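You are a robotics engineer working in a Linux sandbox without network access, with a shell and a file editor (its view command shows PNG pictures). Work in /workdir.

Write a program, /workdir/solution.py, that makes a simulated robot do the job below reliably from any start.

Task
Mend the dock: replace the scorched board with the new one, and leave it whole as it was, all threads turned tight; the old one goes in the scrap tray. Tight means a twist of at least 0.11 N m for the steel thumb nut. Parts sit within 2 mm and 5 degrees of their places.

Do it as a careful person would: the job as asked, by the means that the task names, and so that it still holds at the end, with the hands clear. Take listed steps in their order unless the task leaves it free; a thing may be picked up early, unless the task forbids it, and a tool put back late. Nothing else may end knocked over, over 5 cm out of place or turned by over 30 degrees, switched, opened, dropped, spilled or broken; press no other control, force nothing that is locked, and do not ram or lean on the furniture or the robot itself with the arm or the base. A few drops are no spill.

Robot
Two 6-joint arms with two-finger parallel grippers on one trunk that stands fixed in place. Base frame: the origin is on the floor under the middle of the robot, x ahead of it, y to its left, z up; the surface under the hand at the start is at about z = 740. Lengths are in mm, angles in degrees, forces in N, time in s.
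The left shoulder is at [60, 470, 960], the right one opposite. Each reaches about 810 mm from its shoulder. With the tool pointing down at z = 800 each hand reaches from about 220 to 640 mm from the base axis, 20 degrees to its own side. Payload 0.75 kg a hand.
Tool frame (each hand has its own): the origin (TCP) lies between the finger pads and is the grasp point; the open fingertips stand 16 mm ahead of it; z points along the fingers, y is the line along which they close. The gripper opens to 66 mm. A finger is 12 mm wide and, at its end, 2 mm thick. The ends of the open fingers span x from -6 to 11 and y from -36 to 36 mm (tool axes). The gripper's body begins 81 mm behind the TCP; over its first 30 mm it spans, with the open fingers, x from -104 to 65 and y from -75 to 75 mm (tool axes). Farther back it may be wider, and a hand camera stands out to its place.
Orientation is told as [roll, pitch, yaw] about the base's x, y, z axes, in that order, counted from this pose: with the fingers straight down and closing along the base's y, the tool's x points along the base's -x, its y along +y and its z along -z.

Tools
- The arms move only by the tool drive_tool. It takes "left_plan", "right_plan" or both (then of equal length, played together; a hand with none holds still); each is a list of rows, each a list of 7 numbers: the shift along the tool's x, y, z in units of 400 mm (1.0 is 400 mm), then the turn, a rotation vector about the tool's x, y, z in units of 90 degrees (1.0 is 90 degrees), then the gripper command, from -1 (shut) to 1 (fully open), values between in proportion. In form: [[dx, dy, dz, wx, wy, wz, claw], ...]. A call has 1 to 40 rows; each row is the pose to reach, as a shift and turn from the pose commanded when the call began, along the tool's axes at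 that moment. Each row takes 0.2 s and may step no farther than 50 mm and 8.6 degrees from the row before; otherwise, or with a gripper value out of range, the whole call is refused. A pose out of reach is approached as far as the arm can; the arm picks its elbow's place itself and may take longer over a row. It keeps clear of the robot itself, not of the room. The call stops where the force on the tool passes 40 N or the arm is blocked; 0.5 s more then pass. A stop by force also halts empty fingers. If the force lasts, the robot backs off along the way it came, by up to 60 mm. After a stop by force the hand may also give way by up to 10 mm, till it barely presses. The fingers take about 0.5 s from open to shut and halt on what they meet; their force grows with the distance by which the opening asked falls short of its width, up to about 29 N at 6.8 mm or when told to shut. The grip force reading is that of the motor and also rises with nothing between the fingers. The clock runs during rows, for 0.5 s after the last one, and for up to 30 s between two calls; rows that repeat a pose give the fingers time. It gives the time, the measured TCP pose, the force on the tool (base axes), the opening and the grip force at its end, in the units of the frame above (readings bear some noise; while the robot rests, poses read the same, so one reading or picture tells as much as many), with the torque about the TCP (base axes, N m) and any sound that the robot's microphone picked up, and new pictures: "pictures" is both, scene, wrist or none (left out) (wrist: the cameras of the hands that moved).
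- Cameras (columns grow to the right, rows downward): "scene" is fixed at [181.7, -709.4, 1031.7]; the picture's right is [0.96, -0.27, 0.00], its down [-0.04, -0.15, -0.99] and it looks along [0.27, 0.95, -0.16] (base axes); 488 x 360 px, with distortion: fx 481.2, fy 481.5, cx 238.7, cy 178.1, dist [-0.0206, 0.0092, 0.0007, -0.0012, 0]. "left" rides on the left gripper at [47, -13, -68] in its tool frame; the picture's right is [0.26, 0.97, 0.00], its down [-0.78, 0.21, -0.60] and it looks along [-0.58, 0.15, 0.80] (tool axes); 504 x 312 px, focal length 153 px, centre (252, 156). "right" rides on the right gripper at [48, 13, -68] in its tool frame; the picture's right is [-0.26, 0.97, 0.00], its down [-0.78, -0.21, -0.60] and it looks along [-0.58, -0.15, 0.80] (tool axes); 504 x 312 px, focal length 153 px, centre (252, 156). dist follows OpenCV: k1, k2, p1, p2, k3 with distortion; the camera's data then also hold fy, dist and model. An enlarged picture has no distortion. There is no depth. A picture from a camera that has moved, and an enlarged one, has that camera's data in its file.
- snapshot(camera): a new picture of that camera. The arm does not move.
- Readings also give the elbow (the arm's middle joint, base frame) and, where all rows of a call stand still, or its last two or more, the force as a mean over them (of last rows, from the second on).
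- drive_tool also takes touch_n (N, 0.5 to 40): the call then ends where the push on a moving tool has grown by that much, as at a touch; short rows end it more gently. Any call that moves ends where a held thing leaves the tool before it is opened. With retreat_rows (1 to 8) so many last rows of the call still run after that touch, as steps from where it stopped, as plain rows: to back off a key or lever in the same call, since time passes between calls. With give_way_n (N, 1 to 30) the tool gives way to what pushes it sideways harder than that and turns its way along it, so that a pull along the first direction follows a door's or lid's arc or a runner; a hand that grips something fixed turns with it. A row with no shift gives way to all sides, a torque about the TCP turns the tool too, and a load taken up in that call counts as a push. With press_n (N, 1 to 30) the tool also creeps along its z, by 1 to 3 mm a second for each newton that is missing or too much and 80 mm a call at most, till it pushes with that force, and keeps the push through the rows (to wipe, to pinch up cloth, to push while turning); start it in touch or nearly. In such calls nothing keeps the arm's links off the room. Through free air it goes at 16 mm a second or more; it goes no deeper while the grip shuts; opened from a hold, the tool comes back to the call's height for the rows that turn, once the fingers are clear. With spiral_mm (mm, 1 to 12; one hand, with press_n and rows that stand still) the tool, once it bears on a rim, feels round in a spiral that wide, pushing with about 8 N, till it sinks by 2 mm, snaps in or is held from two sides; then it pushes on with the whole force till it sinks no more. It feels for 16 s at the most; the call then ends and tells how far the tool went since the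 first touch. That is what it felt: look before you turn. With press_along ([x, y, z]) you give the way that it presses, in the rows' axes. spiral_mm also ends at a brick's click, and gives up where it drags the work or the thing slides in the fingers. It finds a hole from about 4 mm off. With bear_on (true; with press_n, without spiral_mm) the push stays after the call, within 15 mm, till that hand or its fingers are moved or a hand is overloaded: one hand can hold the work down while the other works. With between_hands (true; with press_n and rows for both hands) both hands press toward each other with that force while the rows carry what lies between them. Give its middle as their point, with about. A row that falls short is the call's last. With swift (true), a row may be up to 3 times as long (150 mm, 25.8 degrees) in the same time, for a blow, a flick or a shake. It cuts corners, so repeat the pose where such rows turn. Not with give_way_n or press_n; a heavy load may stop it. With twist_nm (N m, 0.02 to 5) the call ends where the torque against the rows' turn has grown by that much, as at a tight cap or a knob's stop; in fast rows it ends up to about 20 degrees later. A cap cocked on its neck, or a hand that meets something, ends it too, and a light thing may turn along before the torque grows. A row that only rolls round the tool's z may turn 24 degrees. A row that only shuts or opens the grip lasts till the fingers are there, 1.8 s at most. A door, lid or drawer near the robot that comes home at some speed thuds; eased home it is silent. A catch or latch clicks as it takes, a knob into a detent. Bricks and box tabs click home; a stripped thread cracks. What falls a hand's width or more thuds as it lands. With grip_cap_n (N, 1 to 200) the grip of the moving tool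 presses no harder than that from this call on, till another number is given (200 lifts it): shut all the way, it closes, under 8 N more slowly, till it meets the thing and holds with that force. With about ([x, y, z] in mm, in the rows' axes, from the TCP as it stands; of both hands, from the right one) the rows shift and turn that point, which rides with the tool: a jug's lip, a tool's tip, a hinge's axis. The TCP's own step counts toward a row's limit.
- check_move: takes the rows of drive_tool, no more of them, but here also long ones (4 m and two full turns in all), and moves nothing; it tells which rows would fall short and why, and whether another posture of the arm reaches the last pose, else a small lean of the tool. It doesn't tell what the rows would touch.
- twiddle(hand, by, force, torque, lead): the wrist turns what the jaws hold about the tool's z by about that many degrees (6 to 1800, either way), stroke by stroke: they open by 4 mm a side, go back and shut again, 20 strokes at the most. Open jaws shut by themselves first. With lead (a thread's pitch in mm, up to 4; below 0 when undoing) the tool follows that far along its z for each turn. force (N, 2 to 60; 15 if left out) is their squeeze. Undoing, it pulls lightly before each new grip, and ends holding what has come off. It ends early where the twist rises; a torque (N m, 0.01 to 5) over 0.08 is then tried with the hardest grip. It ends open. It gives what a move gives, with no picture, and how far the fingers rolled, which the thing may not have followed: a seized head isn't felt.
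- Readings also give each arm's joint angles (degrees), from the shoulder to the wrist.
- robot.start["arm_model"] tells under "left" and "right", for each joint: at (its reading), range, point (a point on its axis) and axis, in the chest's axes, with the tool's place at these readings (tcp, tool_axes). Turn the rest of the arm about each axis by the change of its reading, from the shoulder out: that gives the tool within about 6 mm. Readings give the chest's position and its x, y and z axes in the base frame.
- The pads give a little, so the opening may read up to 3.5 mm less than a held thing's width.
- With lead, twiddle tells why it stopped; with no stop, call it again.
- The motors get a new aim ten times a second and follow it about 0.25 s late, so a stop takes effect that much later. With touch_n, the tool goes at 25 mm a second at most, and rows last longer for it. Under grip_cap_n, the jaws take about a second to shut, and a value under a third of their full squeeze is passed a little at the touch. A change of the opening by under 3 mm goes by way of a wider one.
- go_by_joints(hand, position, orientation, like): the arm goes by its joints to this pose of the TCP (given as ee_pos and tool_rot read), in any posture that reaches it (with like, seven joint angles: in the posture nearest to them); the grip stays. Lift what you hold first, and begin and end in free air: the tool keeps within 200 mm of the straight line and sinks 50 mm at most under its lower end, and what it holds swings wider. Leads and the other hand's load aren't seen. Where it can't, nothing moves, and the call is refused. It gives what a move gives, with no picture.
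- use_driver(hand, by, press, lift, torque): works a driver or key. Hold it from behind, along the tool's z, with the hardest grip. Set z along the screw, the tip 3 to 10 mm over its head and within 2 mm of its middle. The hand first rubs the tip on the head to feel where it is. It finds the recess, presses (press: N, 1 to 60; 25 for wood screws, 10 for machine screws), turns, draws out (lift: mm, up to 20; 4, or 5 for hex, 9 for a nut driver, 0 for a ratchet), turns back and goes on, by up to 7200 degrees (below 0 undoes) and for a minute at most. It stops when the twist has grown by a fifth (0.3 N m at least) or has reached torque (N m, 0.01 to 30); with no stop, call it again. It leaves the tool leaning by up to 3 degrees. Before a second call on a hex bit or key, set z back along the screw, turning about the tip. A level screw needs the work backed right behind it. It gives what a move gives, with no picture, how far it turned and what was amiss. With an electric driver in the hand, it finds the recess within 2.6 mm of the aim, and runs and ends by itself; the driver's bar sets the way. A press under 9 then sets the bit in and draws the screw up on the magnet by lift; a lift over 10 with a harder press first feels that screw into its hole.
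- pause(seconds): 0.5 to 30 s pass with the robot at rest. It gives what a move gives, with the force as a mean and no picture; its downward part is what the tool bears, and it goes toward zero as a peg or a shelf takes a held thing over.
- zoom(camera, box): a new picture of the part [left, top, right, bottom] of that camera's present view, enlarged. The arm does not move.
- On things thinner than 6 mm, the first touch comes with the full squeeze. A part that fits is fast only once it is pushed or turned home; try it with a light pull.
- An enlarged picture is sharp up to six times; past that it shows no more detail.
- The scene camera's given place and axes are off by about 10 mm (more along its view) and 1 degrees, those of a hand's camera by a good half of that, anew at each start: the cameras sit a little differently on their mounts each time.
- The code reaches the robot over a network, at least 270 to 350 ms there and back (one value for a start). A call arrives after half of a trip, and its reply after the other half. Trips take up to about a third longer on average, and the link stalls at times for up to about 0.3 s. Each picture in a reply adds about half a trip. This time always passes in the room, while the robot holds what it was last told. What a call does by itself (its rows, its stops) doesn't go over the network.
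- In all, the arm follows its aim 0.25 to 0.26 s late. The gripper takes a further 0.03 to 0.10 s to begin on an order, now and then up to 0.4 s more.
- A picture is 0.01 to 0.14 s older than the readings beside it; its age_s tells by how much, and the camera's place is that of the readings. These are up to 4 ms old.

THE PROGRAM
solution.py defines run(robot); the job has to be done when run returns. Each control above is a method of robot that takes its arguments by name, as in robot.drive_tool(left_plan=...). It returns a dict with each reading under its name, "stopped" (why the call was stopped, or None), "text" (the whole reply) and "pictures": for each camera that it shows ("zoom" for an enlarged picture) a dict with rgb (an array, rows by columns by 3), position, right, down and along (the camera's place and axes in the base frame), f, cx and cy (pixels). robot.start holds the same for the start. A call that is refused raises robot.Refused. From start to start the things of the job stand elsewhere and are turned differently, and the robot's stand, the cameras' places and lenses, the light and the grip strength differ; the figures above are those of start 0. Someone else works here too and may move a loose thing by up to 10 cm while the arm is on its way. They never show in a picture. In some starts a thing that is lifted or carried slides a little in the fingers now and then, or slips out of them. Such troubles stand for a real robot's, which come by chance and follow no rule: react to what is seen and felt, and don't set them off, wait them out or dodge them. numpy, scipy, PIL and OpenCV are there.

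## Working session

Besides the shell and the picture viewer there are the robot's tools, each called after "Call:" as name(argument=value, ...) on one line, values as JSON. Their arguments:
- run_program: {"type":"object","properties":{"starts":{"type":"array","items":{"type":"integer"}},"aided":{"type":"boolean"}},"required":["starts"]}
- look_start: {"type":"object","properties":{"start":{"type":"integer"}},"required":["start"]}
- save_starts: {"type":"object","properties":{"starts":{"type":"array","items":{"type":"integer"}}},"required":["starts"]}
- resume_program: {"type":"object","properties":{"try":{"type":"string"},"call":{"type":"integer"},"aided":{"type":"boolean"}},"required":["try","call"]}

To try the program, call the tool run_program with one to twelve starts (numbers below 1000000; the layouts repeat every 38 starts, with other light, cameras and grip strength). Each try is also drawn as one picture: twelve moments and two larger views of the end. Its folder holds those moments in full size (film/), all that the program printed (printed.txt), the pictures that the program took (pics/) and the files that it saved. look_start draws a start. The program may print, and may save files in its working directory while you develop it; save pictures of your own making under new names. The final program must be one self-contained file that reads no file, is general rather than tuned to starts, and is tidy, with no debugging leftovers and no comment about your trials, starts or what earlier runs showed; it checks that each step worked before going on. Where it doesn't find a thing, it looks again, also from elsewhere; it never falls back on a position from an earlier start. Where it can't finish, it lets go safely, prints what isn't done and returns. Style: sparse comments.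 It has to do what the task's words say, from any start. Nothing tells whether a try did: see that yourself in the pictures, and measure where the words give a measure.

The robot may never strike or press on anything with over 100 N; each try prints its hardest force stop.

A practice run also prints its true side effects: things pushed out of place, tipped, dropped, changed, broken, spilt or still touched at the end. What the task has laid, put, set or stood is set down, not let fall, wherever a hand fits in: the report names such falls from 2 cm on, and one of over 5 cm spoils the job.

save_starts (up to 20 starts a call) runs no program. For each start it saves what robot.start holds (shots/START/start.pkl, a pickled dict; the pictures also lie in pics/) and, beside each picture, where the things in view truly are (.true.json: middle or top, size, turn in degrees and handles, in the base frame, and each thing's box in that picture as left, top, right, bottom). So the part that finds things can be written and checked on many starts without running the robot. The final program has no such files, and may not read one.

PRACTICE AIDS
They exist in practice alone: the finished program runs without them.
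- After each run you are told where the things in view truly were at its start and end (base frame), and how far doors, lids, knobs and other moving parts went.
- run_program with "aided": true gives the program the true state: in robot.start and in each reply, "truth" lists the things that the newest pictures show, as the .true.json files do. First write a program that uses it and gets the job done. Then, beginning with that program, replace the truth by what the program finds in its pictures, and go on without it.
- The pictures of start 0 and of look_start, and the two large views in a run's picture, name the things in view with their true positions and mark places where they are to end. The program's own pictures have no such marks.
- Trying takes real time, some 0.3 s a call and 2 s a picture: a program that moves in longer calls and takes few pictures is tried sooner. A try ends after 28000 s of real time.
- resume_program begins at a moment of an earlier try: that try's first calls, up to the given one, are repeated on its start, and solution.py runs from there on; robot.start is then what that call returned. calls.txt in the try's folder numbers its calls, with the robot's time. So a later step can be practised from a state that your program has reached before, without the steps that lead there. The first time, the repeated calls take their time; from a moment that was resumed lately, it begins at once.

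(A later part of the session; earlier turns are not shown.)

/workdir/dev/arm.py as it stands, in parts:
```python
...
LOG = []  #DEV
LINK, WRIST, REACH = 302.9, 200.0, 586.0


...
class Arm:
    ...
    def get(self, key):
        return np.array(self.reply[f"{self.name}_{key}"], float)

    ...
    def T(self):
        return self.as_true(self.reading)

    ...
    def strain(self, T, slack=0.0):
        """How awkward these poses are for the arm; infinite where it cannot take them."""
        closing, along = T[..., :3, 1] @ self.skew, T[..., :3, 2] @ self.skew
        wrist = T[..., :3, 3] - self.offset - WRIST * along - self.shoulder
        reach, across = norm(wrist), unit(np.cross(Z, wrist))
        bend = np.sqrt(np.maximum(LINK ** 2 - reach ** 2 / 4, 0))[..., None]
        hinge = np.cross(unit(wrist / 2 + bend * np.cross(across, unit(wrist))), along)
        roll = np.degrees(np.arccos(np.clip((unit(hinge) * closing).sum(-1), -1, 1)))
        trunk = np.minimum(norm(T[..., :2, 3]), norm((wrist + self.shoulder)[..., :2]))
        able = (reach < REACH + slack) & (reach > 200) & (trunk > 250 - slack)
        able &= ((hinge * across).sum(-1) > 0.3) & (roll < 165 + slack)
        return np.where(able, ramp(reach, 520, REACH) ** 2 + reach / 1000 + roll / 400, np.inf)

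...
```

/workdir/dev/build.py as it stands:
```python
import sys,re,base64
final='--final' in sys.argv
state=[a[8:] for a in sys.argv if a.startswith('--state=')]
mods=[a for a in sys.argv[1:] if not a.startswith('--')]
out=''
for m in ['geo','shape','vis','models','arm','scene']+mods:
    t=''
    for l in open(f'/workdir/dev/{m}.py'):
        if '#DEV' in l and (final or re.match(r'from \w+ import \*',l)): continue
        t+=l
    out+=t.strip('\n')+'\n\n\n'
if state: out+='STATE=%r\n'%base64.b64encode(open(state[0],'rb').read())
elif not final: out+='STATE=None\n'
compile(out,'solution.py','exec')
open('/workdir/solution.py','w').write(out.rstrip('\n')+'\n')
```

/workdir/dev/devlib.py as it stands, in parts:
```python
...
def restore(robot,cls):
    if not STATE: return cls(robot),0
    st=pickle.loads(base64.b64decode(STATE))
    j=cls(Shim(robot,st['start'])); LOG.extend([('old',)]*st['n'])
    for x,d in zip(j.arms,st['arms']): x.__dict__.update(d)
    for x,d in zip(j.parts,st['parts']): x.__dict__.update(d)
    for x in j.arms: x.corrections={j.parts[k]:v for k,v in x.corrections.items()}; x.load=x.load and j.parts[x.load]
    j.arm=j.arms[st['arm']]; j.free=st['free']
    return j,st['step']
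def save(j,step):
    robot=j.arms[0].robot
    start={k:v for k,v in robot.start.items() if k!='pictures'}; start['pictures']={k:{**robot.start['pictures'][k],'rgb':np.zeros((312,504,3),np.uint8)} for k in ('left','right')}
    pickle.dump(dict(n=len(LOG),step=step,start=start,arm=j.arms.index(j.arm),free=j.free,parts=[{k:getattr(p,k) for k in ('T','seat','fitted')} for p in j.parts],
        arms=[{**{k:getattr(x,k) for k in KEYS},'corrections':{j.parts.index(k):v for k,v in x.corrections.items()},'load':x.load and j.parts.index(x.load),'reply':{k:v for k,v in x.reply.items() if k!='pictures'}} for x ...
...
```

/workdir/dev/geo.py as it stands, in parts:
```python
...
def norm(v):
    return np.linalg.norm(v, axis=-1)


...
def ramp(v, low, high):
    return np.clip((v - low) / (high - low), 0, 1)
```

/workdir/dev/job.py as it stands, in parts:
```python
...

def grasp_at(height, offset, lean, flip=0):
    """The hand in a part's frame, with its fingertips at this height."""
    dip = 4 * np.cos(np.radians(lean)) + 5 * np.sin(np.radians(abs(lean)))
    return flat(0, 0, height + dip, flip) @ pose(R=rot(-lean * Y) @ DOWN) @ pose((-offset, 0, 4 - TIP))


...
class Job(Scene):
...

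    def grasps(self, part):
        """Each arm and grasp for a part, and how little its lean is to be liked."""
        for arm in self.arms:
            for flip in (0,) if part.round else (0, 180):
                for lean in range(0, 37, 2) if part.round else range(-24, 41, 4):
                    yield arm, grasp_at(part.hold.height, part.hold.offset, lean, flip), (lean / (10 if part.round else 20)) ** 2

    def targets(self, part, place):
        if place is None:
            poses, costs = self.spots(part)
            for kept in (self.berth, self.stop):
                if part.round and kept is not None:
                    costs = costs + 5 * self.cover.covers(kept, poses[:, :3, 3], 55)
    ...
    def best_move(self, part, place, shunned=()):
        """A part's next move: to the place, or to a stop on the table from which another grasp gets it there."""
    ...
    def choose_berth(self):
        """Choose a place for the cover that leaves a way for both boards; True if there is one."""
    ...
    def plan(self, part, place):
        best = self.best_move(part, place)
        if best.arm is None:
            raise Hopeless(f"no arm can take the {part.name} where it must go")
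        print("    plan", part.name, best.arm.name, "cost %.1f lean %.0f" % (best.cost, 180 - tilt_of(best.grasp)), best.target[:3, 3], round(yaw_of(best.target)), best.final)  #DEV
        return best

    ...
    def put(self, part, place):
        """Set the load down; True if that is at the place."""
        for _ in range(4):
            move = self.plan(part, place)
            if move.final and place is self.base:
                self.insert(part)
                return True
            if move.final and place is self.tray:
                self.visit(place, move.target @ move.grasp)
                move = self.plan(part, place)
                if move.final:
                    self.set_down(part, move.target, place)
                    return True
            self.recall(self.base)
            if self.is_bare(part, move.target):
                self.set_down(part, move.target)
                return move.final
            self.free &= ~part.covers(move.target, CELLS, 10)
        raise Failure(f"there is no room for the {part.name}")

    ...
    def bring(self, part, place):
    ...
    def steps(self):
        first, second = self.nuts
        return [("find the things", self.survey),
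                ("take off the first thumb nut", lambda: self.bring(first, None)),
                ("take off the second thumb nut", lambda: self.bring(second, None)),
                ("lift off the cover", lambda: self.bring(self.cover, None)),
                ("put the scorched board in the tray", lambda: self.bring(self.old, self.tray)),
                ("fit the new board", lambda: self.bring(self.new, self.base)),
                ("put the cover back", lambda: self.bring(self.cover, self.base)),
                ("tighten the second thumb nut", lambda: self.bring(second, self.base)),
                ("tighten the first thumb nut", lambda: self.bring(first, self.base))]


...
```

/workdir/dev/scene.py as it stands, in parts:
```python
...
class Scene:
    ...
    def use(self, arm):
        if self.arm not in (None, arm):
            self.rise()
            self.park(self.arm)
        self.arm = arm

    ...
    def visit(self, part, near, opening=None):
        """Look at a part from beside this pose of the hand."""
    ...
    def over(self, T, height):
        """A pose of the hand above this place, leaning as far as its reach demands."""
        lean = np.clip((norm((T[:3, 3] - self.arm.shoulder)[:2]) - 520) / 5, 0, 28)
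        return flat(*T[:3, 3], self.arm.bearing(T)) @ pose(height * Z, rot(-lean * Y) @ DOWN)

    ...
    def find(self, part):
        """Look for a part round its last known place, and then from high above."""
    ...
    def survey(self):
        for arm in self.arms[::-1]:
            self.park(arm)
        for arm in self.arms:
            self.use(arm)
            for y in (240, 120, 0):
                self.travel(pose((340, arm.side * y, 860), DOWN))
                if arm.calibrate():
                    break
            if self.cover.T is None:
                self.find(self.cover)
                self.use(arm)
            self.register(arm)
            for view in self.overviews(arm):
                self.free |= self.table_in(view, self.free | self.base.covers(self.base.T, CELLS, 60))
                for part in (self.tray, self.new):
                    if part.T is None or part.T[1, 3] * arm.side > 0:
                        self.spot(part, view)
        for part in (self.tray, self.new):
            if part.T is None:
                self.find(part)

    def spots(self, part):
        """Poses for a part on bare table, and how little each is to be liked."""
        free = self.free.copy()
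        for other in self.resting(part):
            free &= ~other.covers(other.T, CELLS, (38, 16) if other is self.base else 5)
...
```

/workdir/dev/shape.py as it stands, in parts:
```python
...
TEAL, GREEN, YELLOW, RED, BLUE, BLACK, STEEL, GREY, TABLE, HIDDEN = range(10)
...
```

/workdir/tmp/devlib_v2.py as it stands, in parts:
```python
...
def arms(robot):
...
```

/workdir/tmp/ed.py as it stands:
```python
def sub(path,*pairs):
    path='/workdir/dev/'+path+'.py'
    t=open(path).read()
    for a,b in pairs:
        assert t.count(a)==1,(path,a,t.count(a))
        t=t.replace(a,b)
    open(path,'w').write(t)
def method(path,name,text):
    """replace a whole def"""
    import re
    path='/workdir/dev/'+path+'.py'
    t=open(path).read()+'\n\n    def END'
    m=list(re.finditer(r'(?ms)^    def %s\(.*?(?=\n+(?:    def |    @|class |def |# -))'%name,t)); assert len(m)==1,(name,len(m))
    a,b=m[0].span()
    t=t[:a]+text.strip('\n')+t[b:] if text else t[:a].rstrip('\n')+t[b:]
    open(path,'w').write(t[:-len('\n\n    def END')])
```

View /workdir/runs/040_start35/film.png

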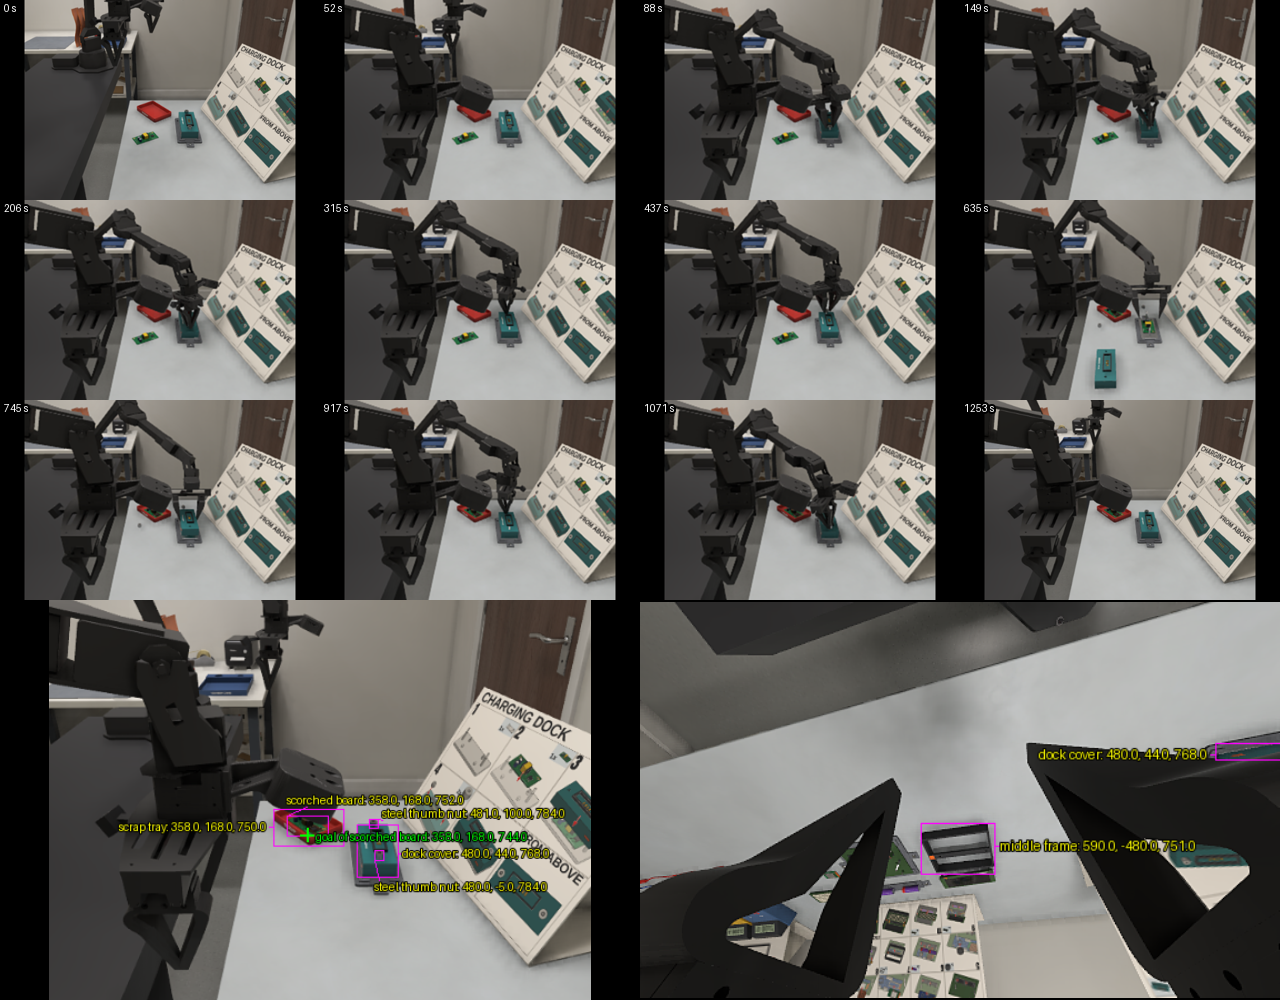

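```bash
cd /workdir/tmp; cat > e.py <<'EOF'
from ed import *
sub('arm',('''LINK, WRIST, REACH = 302.9, 200.0, 586.0
''','''LINK, WRIST, REACH, TRUNK_FRONT = 302.9, 200.0, 586.0, 182.0
BULK = np.array([(x, y, -90) for x in (-25, 25) for y in (-76, 76)] + [(60, 0, -100)], float)
'''),
('''        trunk = np.minimum(norm(T[..., :2, 3]), norm((wrist + self.shoulder)[..., :2]))
        able = (reach < REACH + slack) & (reach > 200) & (trunk > 250 - slack)
''','''        room = (self.skew[:, 0] @ T[..., :3, :3] @ BULK.T).min(-1) + T[..., 0, 3] - self.offset[0] - TRUNK_FRONT
        able = (reach < REACH + slack) & (reach > 200) & (room > -slack)
'''),
('ramp(reach, 520, REACH) ** 2 + reach / 1000 + roll / 400','ramp(reach, 520, REACH) ** 2 + ramp(room, 40, 0) / 2 + reach / 1000 + roll / 400'))
method('job','grasps','''
    def grasps(self, part):
        """Each arm and grasp for a part, and how little its lean is to be liked."""
        if part.round:
            ways = [(0, lean, (lean / 10) ** 2) for lean in range(0, 37, 2)]
            ways += [(turn, lean, 4) for turn in (-70, 70) for lean in (0, -16) if not part.fitted]
        else:
            ways = [(turn, lean, (lean / 20) ** 2) for turn in (0, 180) for lean in range(-24, 41, 4)]
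        for arm in self.arms:
            for turn, lean, cost in ways:
                yield arm, grasp_at(part.hold.height, part.hold.offset, lean, turn), cost
''')
sub('job',('def grasp_at(height, offset, lean, flip=0):','def grasp_at(height, offset, lean, turn):'),('height + dip, flip)','height + dip, turn)'),
('''            move = self.plan(part, place)
            self.use(move.arm)
''','''            if part.colour == GREEN and self.best_move(part, place).arm is None and self.choose_berth():
                self.bring(self.cover, None)
            move = self.plan(part, place)
            self.use(move.arm)
'''),
('''[("find the things", self.survey),
''','''[("find the things", self.survey),
                ("choose a place for the cover", self.choose_berth),
'''))
sub('scene',('''            if part.T is None:
                self.find(part)

''','''            if part.T is None:
                self.find(part)
            self.use(min(self.arms, key=lambda arm: norm(part.T[:3, 3] - arm.shoulder)))
            with suppress(Moved):
                self.visit(part, self.over(part.T, 120))

'''))
sub('devlib',("j.arm=j.arms[st['arm']]; j.free=st['free']","j.arm=j.arms[st['arm']]; j.free=st['free']; j.berth,j.stop=st.get('berth',(None,None))"),
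("free=j.free,","free=j.free,berth=(j.berth,j.stop),"),("    return j,st['step']","    return j,st['step']+('berth' not in st)"))
EOF
python3 e.py; cd ../dev; python3 build.py devlib job devrun; cd ../tmp; (python3 p1.py $(seq 0 2 37) > o1 2>&1 &); python3 p1.py $(seq 1 2 37) > o2 2>&1; sleep 8; cat o1 o2 | sort -n | sed 's/thumb //g'
```

```text
0 0.5s True  | R4/2.0(-70,-157) | L0/2.0(-118,163) | L4/2.7(-118,35) | L4/1.2 | R12/2.4 | L4/1.8 | L0/1.3 | R4/1.6  [cover 225,-1 d496 FAIL] [cover 218,52 d446 FAIL] [cover 228,27 d473 FAIL]
1 0.2s True  | L6/2.8(-10,161) | L2/3.2(-154,177) | L8/2.4(-122,-47) | L12/2.3 | L8/1.7 | L8/1.6 | L2/0.9 | L6/2.2 
2 0.4s True  | L6/2.7(-24,163) | L0/2.5(-88,179) | L8/2.6(-120,51) | L20/3.6 | L4/2.4 | L8/1.5 | L0/0.9 | L6/2.3 
3 0.3s True  | L0/1.2(-54,159) | L0/1.7(-102,111) | L0/2.2(-102,-161) | L0/1.2 | L4/1.5 | L0/1.4 | L0/0.9 | L0/0.8 
4 1.5s True  | L4/1.7(-56,161) | L0/1.3(-136,161) | L0/2.2(-120,33) | L20/3.7 | L12/3.0 | L0/1.2 | L0/0.8 | L4/1.3 
5 1.4s True  | L8/4.3(-106,-111) | L4/3.9(-170,-127) | L8/4.0(6,161) | L8/1.7 | L32/9.4(-138,129) L8/1.6 | L8/1.5 | L4/1.4 | L8/2.6 
6 2.1s True  | L6/2.7(-56,163) | L0/1.4(-136,163) | L8/2.6(-120,35) | L16/3.0 | R20/3.4 | L8/1.7 | L0/0.9 | L6/2.3 
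7 0.6s True  | L0/1.2(-54,159) | L4/2.0(-6,-161) | L0/2.8(-102,-161) | L8/1.9 | L0/1.2 | L0/1.4 | L4/1.6 | L0/0.8 
8 0.5s True  | R2/1.8(-122,-41) | L14/5.0(6,167) | R12/2.9(-26,-217) | R16/3.1 | R12/2.1 | R12/2.1 | L14/4.1 | R2/1.5 
9 3.5s True  | R2/1.8(-122,-57) | R14/4.3(-138,-137) | R12/2.6(-42,-217) | L40/7.9 | R8/2.7 | R12/2.1 | R14/3.8 | R2/1.3 
10 0.4s True  | L2/1.3(-54,161) | L0/2.2(-118,-95) | L0/2.6(-118,33) | L8/1.9 | L16/2.7 | L0/1.5 | L0/1.5 | L2/0.9  [cover 220,183 d328 FAIL] [cover 230,172 d343 FAIL]
11 2.1s True  | R0/1.6(-24,-169) | R6/2.7(-24,-249) | R4/1.9(-120,-185) | L24/4.4 | R4/2.0 | R4/1.3 | R6/2.1 | R0/1.0 
12 0.4s True  | L4/1.7(-24,161) | L4/2.1(-120,-143) | L0/2.3(-120,81) | L4/1.5 | L0/1.5 | L0/1.2 | L4/1.6 | L4/1.3 
13 0.4s True  | L0/1.3(-120,127) | L0/1.2(-40,159) | L8/2.1(-120,-177) | L0/1.3 | L0/1.2 | L8/1.5 | L0/0.8 | L0/0.9 
14 0.4s True  | L4/1.7(-104,145) | L0/1.3(-24,161) | L0/2.4(-120,-79) | L4/1.6 | L0/1.4 | L0/1.3 | L0/0.9 | L4/1.3 
15 5.0s True  | R2/1.9(-24,-171) | L4/1.9(-120,101) | R12/2.7(-120,-187) | L16/2.7 | L28/7.9(-120,-27) R8/2.5 | R12/2.0 | L4/1.5 | R2/1.5 
16 0.5s True  | L2/1.4(-6,161) | L2/2.1(-102,-143) | L0/2.6(-118,-15) | L0/1.3 | L0/1.2 | L0/1.6 | L2/1.7 | L2/1.0  [new board 225,209 d309 FAIL] [new board 228,226 d296 FAIL] [new board 220,207 d307 FAIL] [new board 228,239 d285 FAIL] [new board 220,214 d302 FAIL] [new board 218,214 d300 FAIL] [cover 234,34 d469 FAIL] [cover 220,0 d496 FAIL] [cover 224,45 d455 FAIL] [cover 221,-7 d489 FAIL]
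17 0.4s True  | R2/2.0(-8,-219) | L4/2.2(-56,165) | R12/2.9(-104,-283) | R12/2.0 | R12/2.1 | R12/2.0 | L4/1.5 | R2/1.5 
18 0.3s True  | L4/1.8(-24,161) | L4/1.8(-120,-127) | L0/2.3(-120,113) | L20/3.7 | L0/1.4 | L0/1.1 | L4/1.4 | L4/1.3 
19 1.1s True  | L14/5.9(-92,-63) | L4/3.1(-156,177) | L12/4.8(4,161) | L12/2.5 | R8/9.6(-140,-159) L20/3.2 | L12/2.4 | L4/1.4 | L14/4.1 
20 0.3s True  | L6/2.7(-104,131) | L0/1.4(-24,163) | L16/3.7(-120,-141) | L8/2.0 | L8/1.8 | L16/2.5 | L0/1.0 | L6/2.2 
21 0.3s True  | L8/3.0(-138,-127) | L2/3.0(-154,-63) | L8/3.2(-138,113) | L8/1.5 | L8/1.5 | L8/1.5 | L2/1.1 | L8/2.5 
22 0.7s True  | R0/1.5(-120,-41) | R6/2.6(-120,39) | R4/2.5(8,-233) | L24/4.8 | R4/1.5 | R4/1.4 | R6/2.2 | R0/1.0 
23 0.3s True  | L2/1.3(-54,161) | L0/2.2(-118,-95) | L0/2.6(-118,33) | L4/1.6 | L16/2.2 | L0/1.5 | L0/1.5 | L2/0.9  [cover 227,86 d418 FAIL] [cover 235,182 d336 FAIL] [cover 257,211 d324 FAIL] [cover 220,164 d345 FAIL] [cover 222,197 d317 FAIL]
24 0.4s True  | L0/1.6(-118,47) | L0/1.9(-102,-17) | L0/2.2(-102,-161) | L0/1.2 | L0/1.0 | L0/1.4 | L0/1.1 | L0/1.3 
25 0.5s True  | L6/2.7(-56,163) | L0/1.4(-136,163) | L8/2.6(-120,35) | L12/2.0 | R16/3.4 | L8/1.7 | L0/0.9 | L6/2.3 
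27 0.2s True  | L0/1.8(-118,-97) | L0/2.3(-118,175) | L0/2.5(-118,31) | L0/1.0 | L12/1.8 | L0/1.5 | L0/1.0 | L0/1.4  [cover 256,228 d311 FAIL] [cover 234,133 d378 FAIL] [cover 221,230 d289 FAIL] [cover 221,142 d364 FAIL] [cover 245,231 d302 FAIL]
29 2.2s True  | L4/1.7(-24,161) | L12/4.2(-136,-207) | L0/2.3(-120,81) | L4/1.3 | R8/4.8(-120,-79) L0/1.7 | L0/1.2 | L12/3.6 | L4/1.3 
31 0.4s True  | R12/4.1(-74,-157) | L4/2.0(-26,163) | L12/3.1(-122,115) | L16/3.0 | L4/3.5 | L12/2.2 | L4/1.4 | R12/3.7 
33 0.2s True  | L0/1.2(-54,159) | L0/2.3(-118,159) | L0/2.5(-118,31) | L0/1.2 | L0/1.2 | L0/1.5 | L0/1.0 | L0/0.8  [cover 243,100 d412 FAIL] [cover 256,85 d431 FAIL]
35 0.2s True  | L14/4.6(-10,163) | L4/3.6(-170,35) | R32/5.7(-58,-221) | L12/2.2 | L12/2.6 | R32/5.1 | L4/1.5 | L14/4.0 
37 0.3s True  | R0/1.5(-120,-41) | R6/2.6(-120,39) | R4/1.9(-120,-185) | L20/3.8 | R4/1.7 | R4/1.3 | R6/2.2 | R0/1.0 
```

```bash
cd /workdir; cat tmp/o1 | tail -50; ls runs | tail -20; wc -l dev/*.py
```

```text
0 0.5s True  | R4/2.0(-70,-157) | L0/2.0(-118,163) | L4/2.7(-118,35) | L4/1.2 | R12/2.4 | L4/1.8 | L0/1.3 | R4/1.6  [cover 225,-1 d496 FAIL] [cover 218,52 d446 FAIL] [cover 228,27 d473 FAIL]
2 0.4s True  | L6/2.7(-24,163) | L0/2.5(-88,179) | L8/2.6(-120,51) | L20/3.6 | L4/2.4 | L8/1.5 | L0/0.9 | L6/2.3 
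4 1.5s True  | L4/1.7(-56,161) | L0/1.3(-136,161) | L0/2.2(-120,33) | L20/3.7 | L12/3.0 | L0/1.2 | L0/0.8 | L4/1.3 
6 2.1s True  | L6/2.7(-56,163) | L0/1.4(-136,163) | L8/2.6(-120,35) | L16/3.0 | R20/3.4 | L8/1.7 | L0/0.9 | L6/2.3 
8 0.5s True  | R2/1.8(-122,-41) | L14/5.0(6,167) | R12/2.9(-26,-217) | R16/3.1 | R12/2.1 | R12/2.1 | L14/4.1 | R2/1.5 
10 0.4s True  | L2/1.3(-54,161) | L0/2.2(-118,-95) | L0/2.6(-118,33) | L8/1.9 | L16/2.7 | L0/1.5 | L0/1.5 | L2/0.9  [cover 220,183 d328 FAIL] [cover 230,172 d343 FAIL]
12 0.4s True  | L4/1.7(-24,161) | L4/2.1(-120,-143) | L0/2.3(-120,81) | L4/1.5 | L0/1.5 | L0/1.2 | L4/1.6 | L4/1.3 
14 0.4s True  | L4/1.7(-104,145) | L0/1.3(-24,161) | L0/2.4(-120,-79) | L4/1.6 | L0/1.4 | L0/1.3 | L0/0.9 | L4/1.3 
16 0.5s True  | L2/1.4(-6,161) | L2/2.1(-102,-143) | L0/2.6(-118,-15) | L0/1.3 | L0/1.2 | L0/1.6 | L2/1.7 | L2/1.0  [new board 225,209 d309 FAIL] [new board 228,226 d296 FAIL] [new board 220,207 d307 FAIL] [new board 228,239 d285 FAIL] [new board 220,214 d302 FAIL] [new board 218,214 d300 FAIL] [cover 234,34 d469 FAIL] [cover 220,0 d496 FAIL] [cover 224,45 d455 FAIL] [cover 221,-7 d489 FAIL]
18 0.3s True  | L4/1.8(-24,161) | L4/1.8(-120,-127) | L0/2.3(-120,113) | L20/3.7 | L0/1.4 | L0/1.1 | L4/1.4 | L4/1.3 
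20 0.3s True  | L6/2.7(-104,131) | L0/1.4(-24,163) | L16/3.7(-120,-141) | L8/2.0 | L8/1.8 | L16/2.5 | L0/1.0 | L6/2.2 
22 0.7s True  | R0/1.5(-120,-41) | R6/2.6(-120,39) | R4/2.5(8,-233) | L24/4.8 | R4/1.5 | R4/1.4 | R6/2.2 | R0/1.0 
24 0.4s True  | L0/1.6(-118,47) | L0/1.9(-102,-17) | L0/2.2(-102,-161) | L0/1.2 | L0/1.0 | L0/1.4 | L0/1.1 | L0/1.3 
030_start0
031_start19
031_start9
032_start9
033_start9
034_start9
035_start19
035_start9
036_start9
037_start9
038_start19
038_start9
039_start19
039_start9
040_start15
040_start19
040_start35
040_start9
041_start36
042_start36
   314 dev/arm.py
   139 dev/arm_old.py
    15 dev/build.py
    80 dev/dbg.py
    51 dev/devlib.py
    15 dev/devrun.py
    41 dev/e1.py
    41 dev/e10.py
    58 dev/e11.py
    56 dev/e12.py
    20 dev/e13.py
    25 dev/e14.py
    22 dev/e15.py
     6 dev/e16.py
    48 dev/e17.py
    16 dev/e18.py
    21 dev/e19.py
    60 dev/e2.py
    22 dev/e20.py
    12 dev/e21.py
    17 dev/e22.py
    24 dev/e3.py
    22 dev/e4.py
    81 dev/e5.py
    83 dev/e6.py
    24 dev/e7.py
    31 dev/e8.py
    21 dev/e9.py
    78 dev/geo.py
   511 dev/job.py
    24 dev/kin0.py
    53 dev/lib0.py
    72 dev/models.py
    34 dev/models0.py
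   299 dev/scene.py
    81 dev/shape.py
    18 dev/t1.py
     8 dev/t2.py
    12 dev/t3.py
    21 dev/t4.py
     7 dev/t5.py
   257 dev/vis.py
  2840 total
```

```bash
cd /workdir; cat dev/job.py
```

```text
from scene import *  #DEV
# ---------------------------------------------------------------- moving parts

HOUSING = np.array([(x, y, -81) for x in (-104, 65) for y in (-75, -25, 25, 75)] + [(52, 0, -58)], float)
FULL_GRIP, LIGHT_GRIP, NUT_OPENING, FACE, TIGHT = 200, 5, 22, 45, 0.14
PINCH = np.array([NUT_HOLD.offset, 0, TIP - 4])
Move = namedtuple("Move", "cost arm grasp target final")


def grasp_at(height, offset, lean, turn):
    """The hand in a part's frame, with its fingertips at this height."""
    dip = 4 * np.cos(np.radians(lean)) + 5 * np.sin(np.radians(abs(lean)))
    return flat(0, 0, height + dip, turn) @ pose(R=rot(-lean * Y) @ DOWN) @ pose((-offset, 0, 4 - TIP))


def facing(part, arm, T):
    """A round part is taken to face away from the arm's shoulder."""
    return flat(T[..., 0, 3], T[..., 1, 3], T[..., 2, 3], arm.bearing(T)) if part.round else T


class Job(Scene):
    """A place is the base, the tray, or None for anywhere on the table."""

    berth, stop = None, None

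    def effort(self, part, arm, grasp, T, slack=0.0):
        """The arm's strain with the part at these poses; infinite where the hand's housing would meet something."""
        hand = facing(part, arm, T) @ grasp
        strain = arm.strain(hand, slack)
        if tilt_of(grasp) < 168 and np.isfinite(strain).any():
            points = np.swapaxes(hand[..., :3, :3] @ HOUSING.T + hand[..., :3, 3:], -1, -2)
            for other in self.resting(part):
                low = points[..., 2] < other.T[2, 3] + other.size[2] + 11 - slack
                above = other.covers(other.T, points, (10 if other is self.base else 30) - slack)
                strain = np.where((low & above).any(-1), np.inf, strain)
        return strain

    def grasps(self, part):
        """Each arm and grasp for a part, and how little its lean is to be liked."""
        if part.round:
            ways = [(0, lean, (lean / 10) ** 2) for lean in range(0, 37, 2)]
            ways += [(turn, lean, 4) for turn in (-70, 70) for lean in (0, -16) if not part.fitted]
        else:
            ways = [(turn, lean, (lean / 20) ** 2) for turn in (0, 180) for lean in range(-24, 41, 4)]
        for arm in self.arms:
            for turn, lean, cost in ways:
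                yield arm, grasp_at(part.hold.height, part.hold.offset, lean, turn), cost

    def targets(self, part, place):
        if place is None:
            poses, costs = self.spots(part)
            for kept in (self.berth, self.stop):
                if part.round and kept is not None:
                    costs = costs + 5 * self.cover.covers(kept, poses[:, :3, 3], 55)
            if part is self.cover and self.berth is not None:
                costs = costs + norm((poses - self.berth)[:, :2, 3]) / 15 + np.abs(yaw_of(poses @ inv(self.berth))) / 20
            return poses, costs + (0 if part.round else np.abs(wrap(yaw_of(poses) - yaw_of(part.T))) / 150)
        if place is self.base:
            return (place.T @ part.seat)[None], np.zeros(1)
        x, yaw, flip = (v.ravel() for v in np.meshgrid((0, -8, 8), (0, -10, 10, -20, 20), (0, 180)))
        return place.T @ flat(x, 0, TRAY_FLOOR, yaw + flip), np.abs(x) / 20 + (yaw / 18) ** 2

    def best_move(self, part, place, shunned=()):
        """A part's next move: to the place, or to a stop on the table from which another grasp gets it there."""
        if self.arm.load is part:
            ways, slack = [(self.arm, inv(self.arm.held), 0.0)], 8.0
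        else:
            ways, slack = [(arm, grasp, cost + self.effort(part, arm, grasp, part.T) + 0.2 * (arm is not self.arm))
                           for arm, grasp, cost in self.grasps(part)], 0.0

        def moves(poses, costs, final):
            for arm, grasp, cost in ways:
                if np.isfinite(cost) and len(poses):
                    total = cost + costs + self.effort(part, arm, grasp, poses, slack if place and final else 0.0)
                    yield Move(total.min(), arm, grasp, facing(part, arm, poses[total.argmin()]), final)

        poses, costs = self.targets(part, place)
        for T in shunned:
            costs = np.where(norm((poses - T)[:, :2, 3]) < 40, np.inf, costs)
        options = [Move(np.inf, None, None, None, False), *moves(poses, costs, True)]
        if place and min(move.cost for move in options) > 5:
            stops, stop_costs = self.targets(part, None)
            onward = np.full(len(stops), np.inf)
            for arm, grasp, cost in self.grasps(part):
                cost += (costs + self.effort(part, arm, grasp, poses)).min()
                if np.isfinite(cost):
                    onward = np.minimum(onward, cost + self.effort(part, arm, grasp, stops, -8.0))
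            options += moves(stops, stop_costs + onward + 1, False)
        return min(options, key=lambda move: move.cost)

    def choose_berth(self):
        """Choose a place for the cover that leaves a way for both boards; True if there is one."""
        cover, home, tried, ways = self.cover, self.cover.T, [], []
        self.berth = None
        while len(tried) < 12:
            aside = self.best_move(cover, None, tried)
            if aside.cost + 5 >= min((way[0] for way in ways), default=np.inf):
                break
            tried.append(aside.target)
            cover.T = aside.target
            fit = self.best_move(self.new, self.base)
            cost = aside.cost + fit.cost + (self.best_move(self.old, self.tray).cost if self.old.fitted else 2)
            cover.T = home
            if np.isfinite(cost):
                ways.append((cost, aside.target, None if fit.final else fit.target))
        _, self.berth, self.stop = min(ways, key=lambda way: way[0], default=(None,) * 3)
        print("    berth", len(tried), [(round(w[0], 1), w[1][:2, 3]) for w in ways])  #DEV
        return bool(ways)

    def plan(self, part, place):
        best = self.best_move(part, place)
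        if best.arm is None:
            raise Hopeless(f"no arm can take the {part.name} where it must go")
        print("    plan", part.name, best.arm.name, "cost %.1f lean %.0f" % (best.cost, 180 - tilt_of(best.grasp)), best.target[:3, 3], round(yaw_of(best.target)), best.final)  #DEV
        return best

    def hover(self, part, hand, opening):
        """Come to rest a little above the pose that hand() gives, and look at the part from there."""
        self.visit(part, hand(), opening)
        self.travel(shifted(hand(), 34 * Z))
        self.arm.move(shifted(hand(), 22 * Z), 5)
        self.sight(part, 1.5 * FINE, ROUGH)

    def approach(self, part, grasp, opening):
        """Bring the open fingers round a part."""
        arm = self.arm

        def hand(height=0.0):
            return facing(part, arm, part.T) @ pose(height * Z) @ grasp

        self.hover(self.face if part.fitted else part, hand, opening)
        arm.descend([hand(18), hand(14)])
        self.sight(part, FINE, ROUGH)
        arm.move(hand(13))
        arm.settle(1.5)
        arm.descend([hand(4), hand()])
        if arm.error()[2] < -3:
            raise Failure(f"the fingers met something beside the {part.name}")
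        arm.settle(1.2, height=2.0)

    def check_hold(self):
        """Make sure that the load is in the fingers, and see how it sits there."""
        arm, part = self.arm, self.arm.load
        slight, large = np.array([(2, 2, 2, 1, 3, 1), (6, 3, 8, 3, 15, 3)]) * (1, 1, 1, 1, 1, 0.01 if part.round else 1)
        if abs(arm.gap - part.hold.gap) < 4:
            for height, doubt in ((0, slight), (0, large), (5, large), (-5, large)):
                found = arm.see(part.shape, shifted(arm.T @ arm.held, height * Z), doubt, in_hand=True)
                if found.merit > 0.65:
                    arm.held = inv(arm.T) @ found.T
                    return
        raise Failure(f"the {part.name} does not sit in the fingers")

    def close_on(self, part):
        arm = self.arm
        before = arm.error()
        arm.grip(0, grip_cap_n=FULL_GRIP)
        if abs(arm.gap - part.hold.gap) > 3:
            arm.grip(part.hold.opening)
            raise Failure(f"the fingers missed the {part.name}")
        arm.held = inv(arm.T) @ facing(part, arm, part.T)
        arm.held[1, 3] = 0.0
        if part.fitted:
            arm.ease((arm.error() - before) * (1, 1, 0))

    def take(self, part, grasp):
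        if part.round and part.fitted:
            self.unscrew(part)
        else:
            self.approach(part, grasp, part.hold.opening)
        self.close_on(part)
        if part.fitted and part.round:
            self.try_lift(part)
        elif part.fitted and part is not self.cover:
            self.draw_off(part)
        self.arm.load, part.fitted = part, False
        self.rise()
        self.check_hold()

    def drags_dock(self, start, height):
        """Lift a board this far from where the hand was; True if the dock then hangs on it by the pins."""
        arm, rest = self.arm, self.base.T
        arm.lift(start[2, 3] + height)
        tipped = rest @ turned(np.eye(4), 1.3 * height * X, np.array([0, -28, -7]))
        view = arm.shoot(self.base.area(rest, 8))
        level = arm.see(BASE, rest, (4, 4, 2, 0.5, 0.5, 1), view=view)
        tipped = arm.see(BASE, tipped, (4, 4, 3, 4, 2, 2), view=view)
        print("    drags", level.merit, tipped.merit, tilt_of(tipped.T)); tr()  #DEV
        return tipped.merit > level.merit and tilt_of(tipped.T) > 3.5

    def draw_off(self, part):
        """Lift a board off its pins, on which it binds if the hand strays lengthwise."""
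        arm, lengthwise, aside = self.arm, self.base.T[:3, 0], 0.0
        for _ in range(6):
            down, start, arm.load = arm.goal, arm.T, part
            arm.move(shifted(down, 5 * Z + aside * lengthwise), 2)
            if not any(self.drags_dock(start, height) for height in (4.5, 9.5)):
                return
            aside -= 1.5 * np.sign((arm.T - start)[:3, 3] @ lengthwise)
            arm.lower(down, np.arange(4, -6, -2.0))
            self.release(part.T, part.hold.opening)
            arm.settle(1.0)
            self.close_on(part)
        arm.grip(part.hold.opening)
        raise Failure(f"the {part.name} binds on its pins")

    def release(self, T, opening):
        """Let go of the load, which rests at T."""
        arm = self.arm
        arm.ease(arm.error()[2] * Z)
        arm.grip(opening)
        arm.load.T, arm.load = T, None

    def is_bare(self, part, T):
        arm, points = self.arm, part.area(T, 14, 4)
        self.travel(arm.vantage(points, self.aloft(T @ inv(arm.held))))
        view = arm.shoot(points)
        pixels = view.project(points)
        shown = view.inside(pixels)
        for step in ((-9, -9), (-9, 9), (9, -9), (9, 9)):
            shown &= np.isinf(view.cast(arm.bodies(arm.T) + self.around(part, T), pixels + step)[0])
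        coloured = sample(np.max(view.colour, axis=0), pixels[None])[0] > 0.6
        print("    bare", shown.sum(), (shown & coloured).sum())  #DEV
        return (shown & coloured).sum() < 2

    def set_down(self, part, T, tray=None):
        arm = self.arm
        self.travel(T @ inv(arm.held))
        arm.move(shifted(T @ inv(arm.held), 26 * Z), 6)
        self.check_hold()
        if tray:
            inside = inv(tray.T) @ T
            self.sight(tray, 1.5 * FINE, ROUGH)
            T = tray.T @ inside
        hand = T @ inv(arm.held)
        arm.descend([shifted(hand, height * Z) for height in (20, 10)])
        if not arm.lower(hand, np.arange(8, -18, -2.0)):
            raise Failure(f"nothing bears the {part.name}")
        rest = arm.T @ arm.held
        print("    touch at %.1f" % (rest - T)[2, 3])  #DEV
        if (rest - T)[2, 3] > 10:
            self.free &= ~part.covers(T, CELLS)
            raise Failure(f"something lies under the {part.name}")
        arm.correct(shifted(arm.T, (T - rest)[2, 3] * Z))
        self.release(flat(*rest[:2, 3], T[2, 3], yaw_of(rest)), part.hold.opening)
        arm.move(shifted(arm.goal, 26 * Z), 4)
        self.sight(part, FINE, ROUGH)

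    def aim(self, part):
        """Look once more at the pins or the stud that the load is about to go over."""
        if part is self.new:
            self.sight(self.base, np.array([6, 6, 3, 0.2, 0.2, 0.2]), ROUGH)
        elif part.round:
            self.sight(self.cover, 1.5 * FINE, ROUGH)
            foot = pose(part.seat[0, 3] * X)
            stud = self.arm.see(STUD, self.base.T @ foot, (5, 5, 0.1, 0.01, 0.01, 0.01), [(COVER, self.cover.T)])
            if stud.merit > 0.5:
                self.put_dock(stud.T @ inv(foot))

    def insert(self, part):
        """Lower the load over its pins or studs, hopping round where it rests on top of them."""
        arm, entry, holes = self.arm, part.hold.entry, part.hold.holes

        def seat():
            return facing(part, arm, self.base.T @ part.seat)

        def hand(height, offset=np.zeros(3)):
            return shifted(seat(), offset + height * Z) @ inv(arm.held)

        self.recall(self.base)
        if part is self.new:
            self.visit(self.base, hand(0))
        self.travel(hand(entry + 32))
        arm.move(hand(entry + (23 if part.round else 14)), 4)
        self.check_hold()
        self.aim(part)
        arm.descend([hand(entry + 9), hand(entry + 5)])
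        arm.settle(1.0)
        self.check_hold()
        around = circle(0, 0, 1.4 if part.round else 2.0, 0, 6)[[0, 3, 1, 4, 2, 5]]
        for offset in [*np.zeros((3, 3)), *around]:
            arm.move(hand(entry + 1.5, offset), 2)
            arm.lift(hand(entry - 0.2)[2, 3])
            arm.settle(0.5, apply(arm.held, holes))
            arm.lower(hand(0, offset), np.arange(entry - 1, -9, -2.0))
            self.check_hold()
            height = (apply(arm.T @ arm.held, holes) - apply(seat(), holes))[:, 2]
            print("    rests at", (apply(arm.T @ arm.held, holes) - apply(seat(), holes)).round(1).tolist(), offset)  #DEV
            if height.max() < 0.5 * entry and np.ptp(height) < 3:
                self.release(seat(), NUT_OPENING if part.round else part.hold.opening)
                part.fitted = True
                return
        arm.move(hand(entry + 5), 2)
        raise Failure(f"the {part.name} would not go on")

    def put(self, part, place):
        """Set the load down; True if that is at the place."""
        for _ in range(4):
            move = self.plan(part, place)
            if move.final and place is self.base:
                self.insert(part)
                return True
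            if move.final and place is self.tray:
                self.visit(place, move.target @ move.grasp)
                move = self.plan(part, place)
                if move.final:
                    self.set_down(part, move.target, place)
                    return True
            self.recall(self.base)
            if self.is_bare(part, move.target):
                self.set_down(part, move.target)
                return move.final
            self.free &= ~part.covers(move.target, CELLS, 10)
        raise Failure(f"there is no room for the {part.name}")

    def recover(self, part):
        """After a failed step, empty the hand and learn where the part is."""
        arm = self.arm
        if arm.load:
            arm.grip(0)
            if abs(arm.gap - part.hold.gap) < 4:
                self.put(part, None)
                return
        arm.grip(max(part.hold.opening, arm.gap))
        if arm.load:
            last = arm.T @ arm.held
            arm.load, part.T = None, flat(*last[:2, 3], TABLE_TOP, yaw_of(last))
            self.find(part)
        self.rise()

    def shift(self, part, place):
        """Move a part once; True if it is then at the place."""
        if part.fitted and place is self.base:
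            return True
        if not self.arm.load:
            if part is self.cover and place and part.T[2, 3] > TABLE_TOP + 1:
                return self.shift(part, None) and False
            if part.colour == GREEN and self.best_move(part, place).arm is None and self.choose_berth():
                self.bring(self.cover, None)
            move = self.plan(part, place)
            self.use(move.arm)
            if part is self.cover and place and move.final:
                # The cover will hide the base from the hand that carries it.
                self.hover(self.base, lambda: self.base.T @ move.grasp, part.hold.opening)
            self.take(part, move.grasp)
        return self.put(part, place)

    def bring(self, part, place):
        failed = False
        for _ in range(8):
            try:
                if failed:
                    self.recover(part)
                failed = False
                if self.shift(part, place):
                    if part.round and place:
                        self.screw(part)
                    return
            except Hopeless:
                raise
            except Failure as failure:
                print(f"Trying again: {failure}.")
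                tr(); save(self, self.done)  #DEV
                failed = not isinstance(failure, Moved)
        raise Failure(f"too many tries with the {part.name} failed")

    # ------------------------------------------------------------ the thumb nuts

    def spindle(self, nut):
        """The pose of the hand that turns a nut, leaning no more than keeps the elbow bent."""
        arm, height = self.arm, COVER_TOP + 3.5 + 0.4 * (nut.seat[2, 3] - COVER_TOP)
        tips = flat(*nut.T[:2, 3], self.base.T[2, 3] + height, arm.bearing(nut.T))
        for lean in range(30):
            hand = tips @ pose(4 * Z, rot(-lean * Y) @ DOWN) @ pose(-PINCH)
            if norm(apply(arm.as_read(hand), -WRIST * Z) - arm.shoulder) < 564 + lean:
                break
        return hand

    def reach_for(self, nut):
        if norm((self.arm.T - self.spindle(nut))[:3, 3]) > 10:
            self.approach(nut, inv(facing(nut, self.arm, nut.T)) @ shifted(self.spindle(nut), 8 * Z), NUT_OPENING)

    def wind_back(self, hand):
        """Let go of a nut and turn the hand above this pose, where the open fingers clear the cover's frame."""
        arm = self.arm
        if arm.opening != NUT_OPENING:
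            arm.grip(NUT_OPENING)
        arm.lift(hand[2, 3] + 8, 3)
        arm.move(shifted(hand, 10 * Z))

    def note_height(self, nut, height):
        nut.seat[2, 3] = COVER_TOP + np.clip(height, 0, THREAD)
        nut.T = flat(*nut.T[:2, 3], (self.base.T @ nut.seat)[2, 3])

    def gauge(self, nut):
        """How far a nut stands above the cover."""
        self.wind_back(self.spindle(nut))
        self.look(self.cover, FINE)
        found = self.arm.see(NUT, nut.T, (4, 4, 4, 0.3, 0.3, 0.01), self.around(nut))
        print("    gauge %.1f of %.1f" % ((found.T - self.base.T)[2, 3] - COVER_TOP, nut.seat[2, 3] - COVER_TOP)); tr()  #DEV
        if found.merit < 0.6:
            raise Failure("a thumb nut was not seen on its stud")
        nut.T = flat(*found.T[:2, 3], nut.T[2, 3])
        return (found.T - self.base.T)[2, 3] - COVER_TOP

    def stroke(self, nut, angle, torque=None):
        """Turn a nut anticlockwise in one grip: a light one, or a hard one up to a torque; True if that was met."""
        arm = self.arm
        start, *arc = arm.arc(self.spindle(nut), PINCH, np.linspace(-angle / 2, angle / 2, 17), abs(angle) == FACE)
        self.wind_back(start)
        arm.descend([shifted(start, 3 * Z), start])
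        arm.settle(2.0, height=2.0)
        arm.way[1] = 0.15
        arm.grip(0, grip_cap_n=FULL_GRIP if torque else LIGHT_GRIP)
        met = arm.follow([(T, 30) for T in arc], **({"twist_nm": torque} if torque else {}))
        if TRUTH[0]: arm.shoot(apply(nut.T, NUT.points), 60); print("    stroke", angle, "lean %.0f" % (180 - tilt_of(start))); tr()  #DEV
        if abs(arm.gap - nut.hold.gap) > 3:
            raise Failure("the fingers slid off a thumb nut")
        self.note_height(nut, nut.seat[2, 3] - COVER_TOP + PITCH * angle / 360)
        return met

    def spin(self, nut, height):
        """Run a loose nut to this height; odd numbers of its faces bring each new grip onto two of them."""
        while faces := round((height + COVER_TOP - nut.seat[2, 3]) / PITCH * 360 / FACE):
            self.stroke(nut, np.sign(faces) * FACE * max(n for n in (1, 3, 5, 7) if n <= abs(faces)))

    def unscrew(self, nut):
        """End with the nut in the grip: let go at the thread's end, it may catch again."""
        self.reach_for(nut)
        for _ in range(4):
            while nut.seat[2, 3] < COVER_TOP + 0.15:
                self.stroke(nut, FACE, 0.6)
            self.spin(nut, THREAD - 0.1)
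            height = self.gauge(nut)
            if height > THREAD - 0.9:
                self.spin(nut, THREAD)
                return self.stroke(nut, FACE)
            self.note_height(nut, height if height > 0.8 else 0)
        raise Failure("a thumb nut would not come undone")

    def try_lift(self, nut):
        """Lift a nut a little, and put it back if the dock comes along."""
        arm, down = self.arm, self.arm.goal
        arm.lift(arm.T[2, 3] + 3)
        dock = arm.see(FITTED_COVER, self.cover.T, (4, 4, 4, 2, 3, 1.5))
        dragged = ((dock.T - self.cover.T) @ nut.seat)[:3, 3]
        print("    risen", dragged); tr()  #DEV
        if dock.merit > 0.65 and dragged[2] > 2:
            arm.lower(shifted(down, -dragged * (1, 1, 0)), np.arange(3, -8, -2.0))
            self.note_height(nut, THREAD - 0.2)
            raise Failure("a thumb nut was still on its thread")

    def screw(self, nut):
        self.reach_for(nut)
        for _ in range(3):
            self.stroke(nut, -FACE)
            self.spin(nut, 0)
            height = self.gauge(nut)
            if height < 1.0:
                return self.tighten(nut)
            self.note_height(nut, height - 0.3)
        raise Failure("a thumb nut would not run down its thread")

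    def tighten(self, nut):
        for _ in range(16):
            if self.stroke(nut, -FACE, TIGHT):
                self.stroke(nut, -FACE, 1.5 * TIGHT)
                if self.gauge(nut) < 1.3:
                    return self.rise()
        raise Failure("a thumb nut would not come tight")

    # ------------------------------------------------------------ the whole job

    def stand_clear(self):
        """Set down whatever is still held, and take the hand away."""
        arm = self.arm or self.arms[0]
        with suppress(Failure):
            if arm.load:
                self.put(arm.load, None)
        with suppress(Failure):
            if arm.load:
                arm.lower(arm.goal, np.arange(-3, TABLE_TOP - arm.goal[2, 3], -3.0))
        with suppress(Failure):
            arm.grip(min(66, arm.gap + 10))
            arm.load = None
            self.use(None)

    def steps(self):
        first, second = self.nuts
        return [("find the things", self.survey),
                ("choose a place for the cover", self.choose_berth),
                ("take off the first thumb nut", lambda: self.bring(first, None)),
                ("take off the second thumb nut", lambda: self.bring(second, None)),
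                ("lift off the cover", lambda: self.bring(self.cover, None)),
                ("put the scorched board in the tray", lambda: self.bring(self.old, self.tray)),
                ("fit the new board", lambda: self.bring(self.new, self.base)),
                ("put the cover back", lambda: self.bring(self.cover, self.base)),
                ("tighten the second thumb nut", lambda: self.bring(second, self.base)),
                ("tighten the first thumb nut", lambda: self.bring(first, self.base))]


def run(robot):
    job = Job(robot)
    steps = job.steps()
    try:
        while steps:
            steps[0][1]()
            steps.pop(0)
        print("The dock is mended.")
    except Failure as failure:
        print(f"Stopped: {failure}. Not done: {', '.join(name for name, _ in steps)}.")
    job.stand_clear()
```

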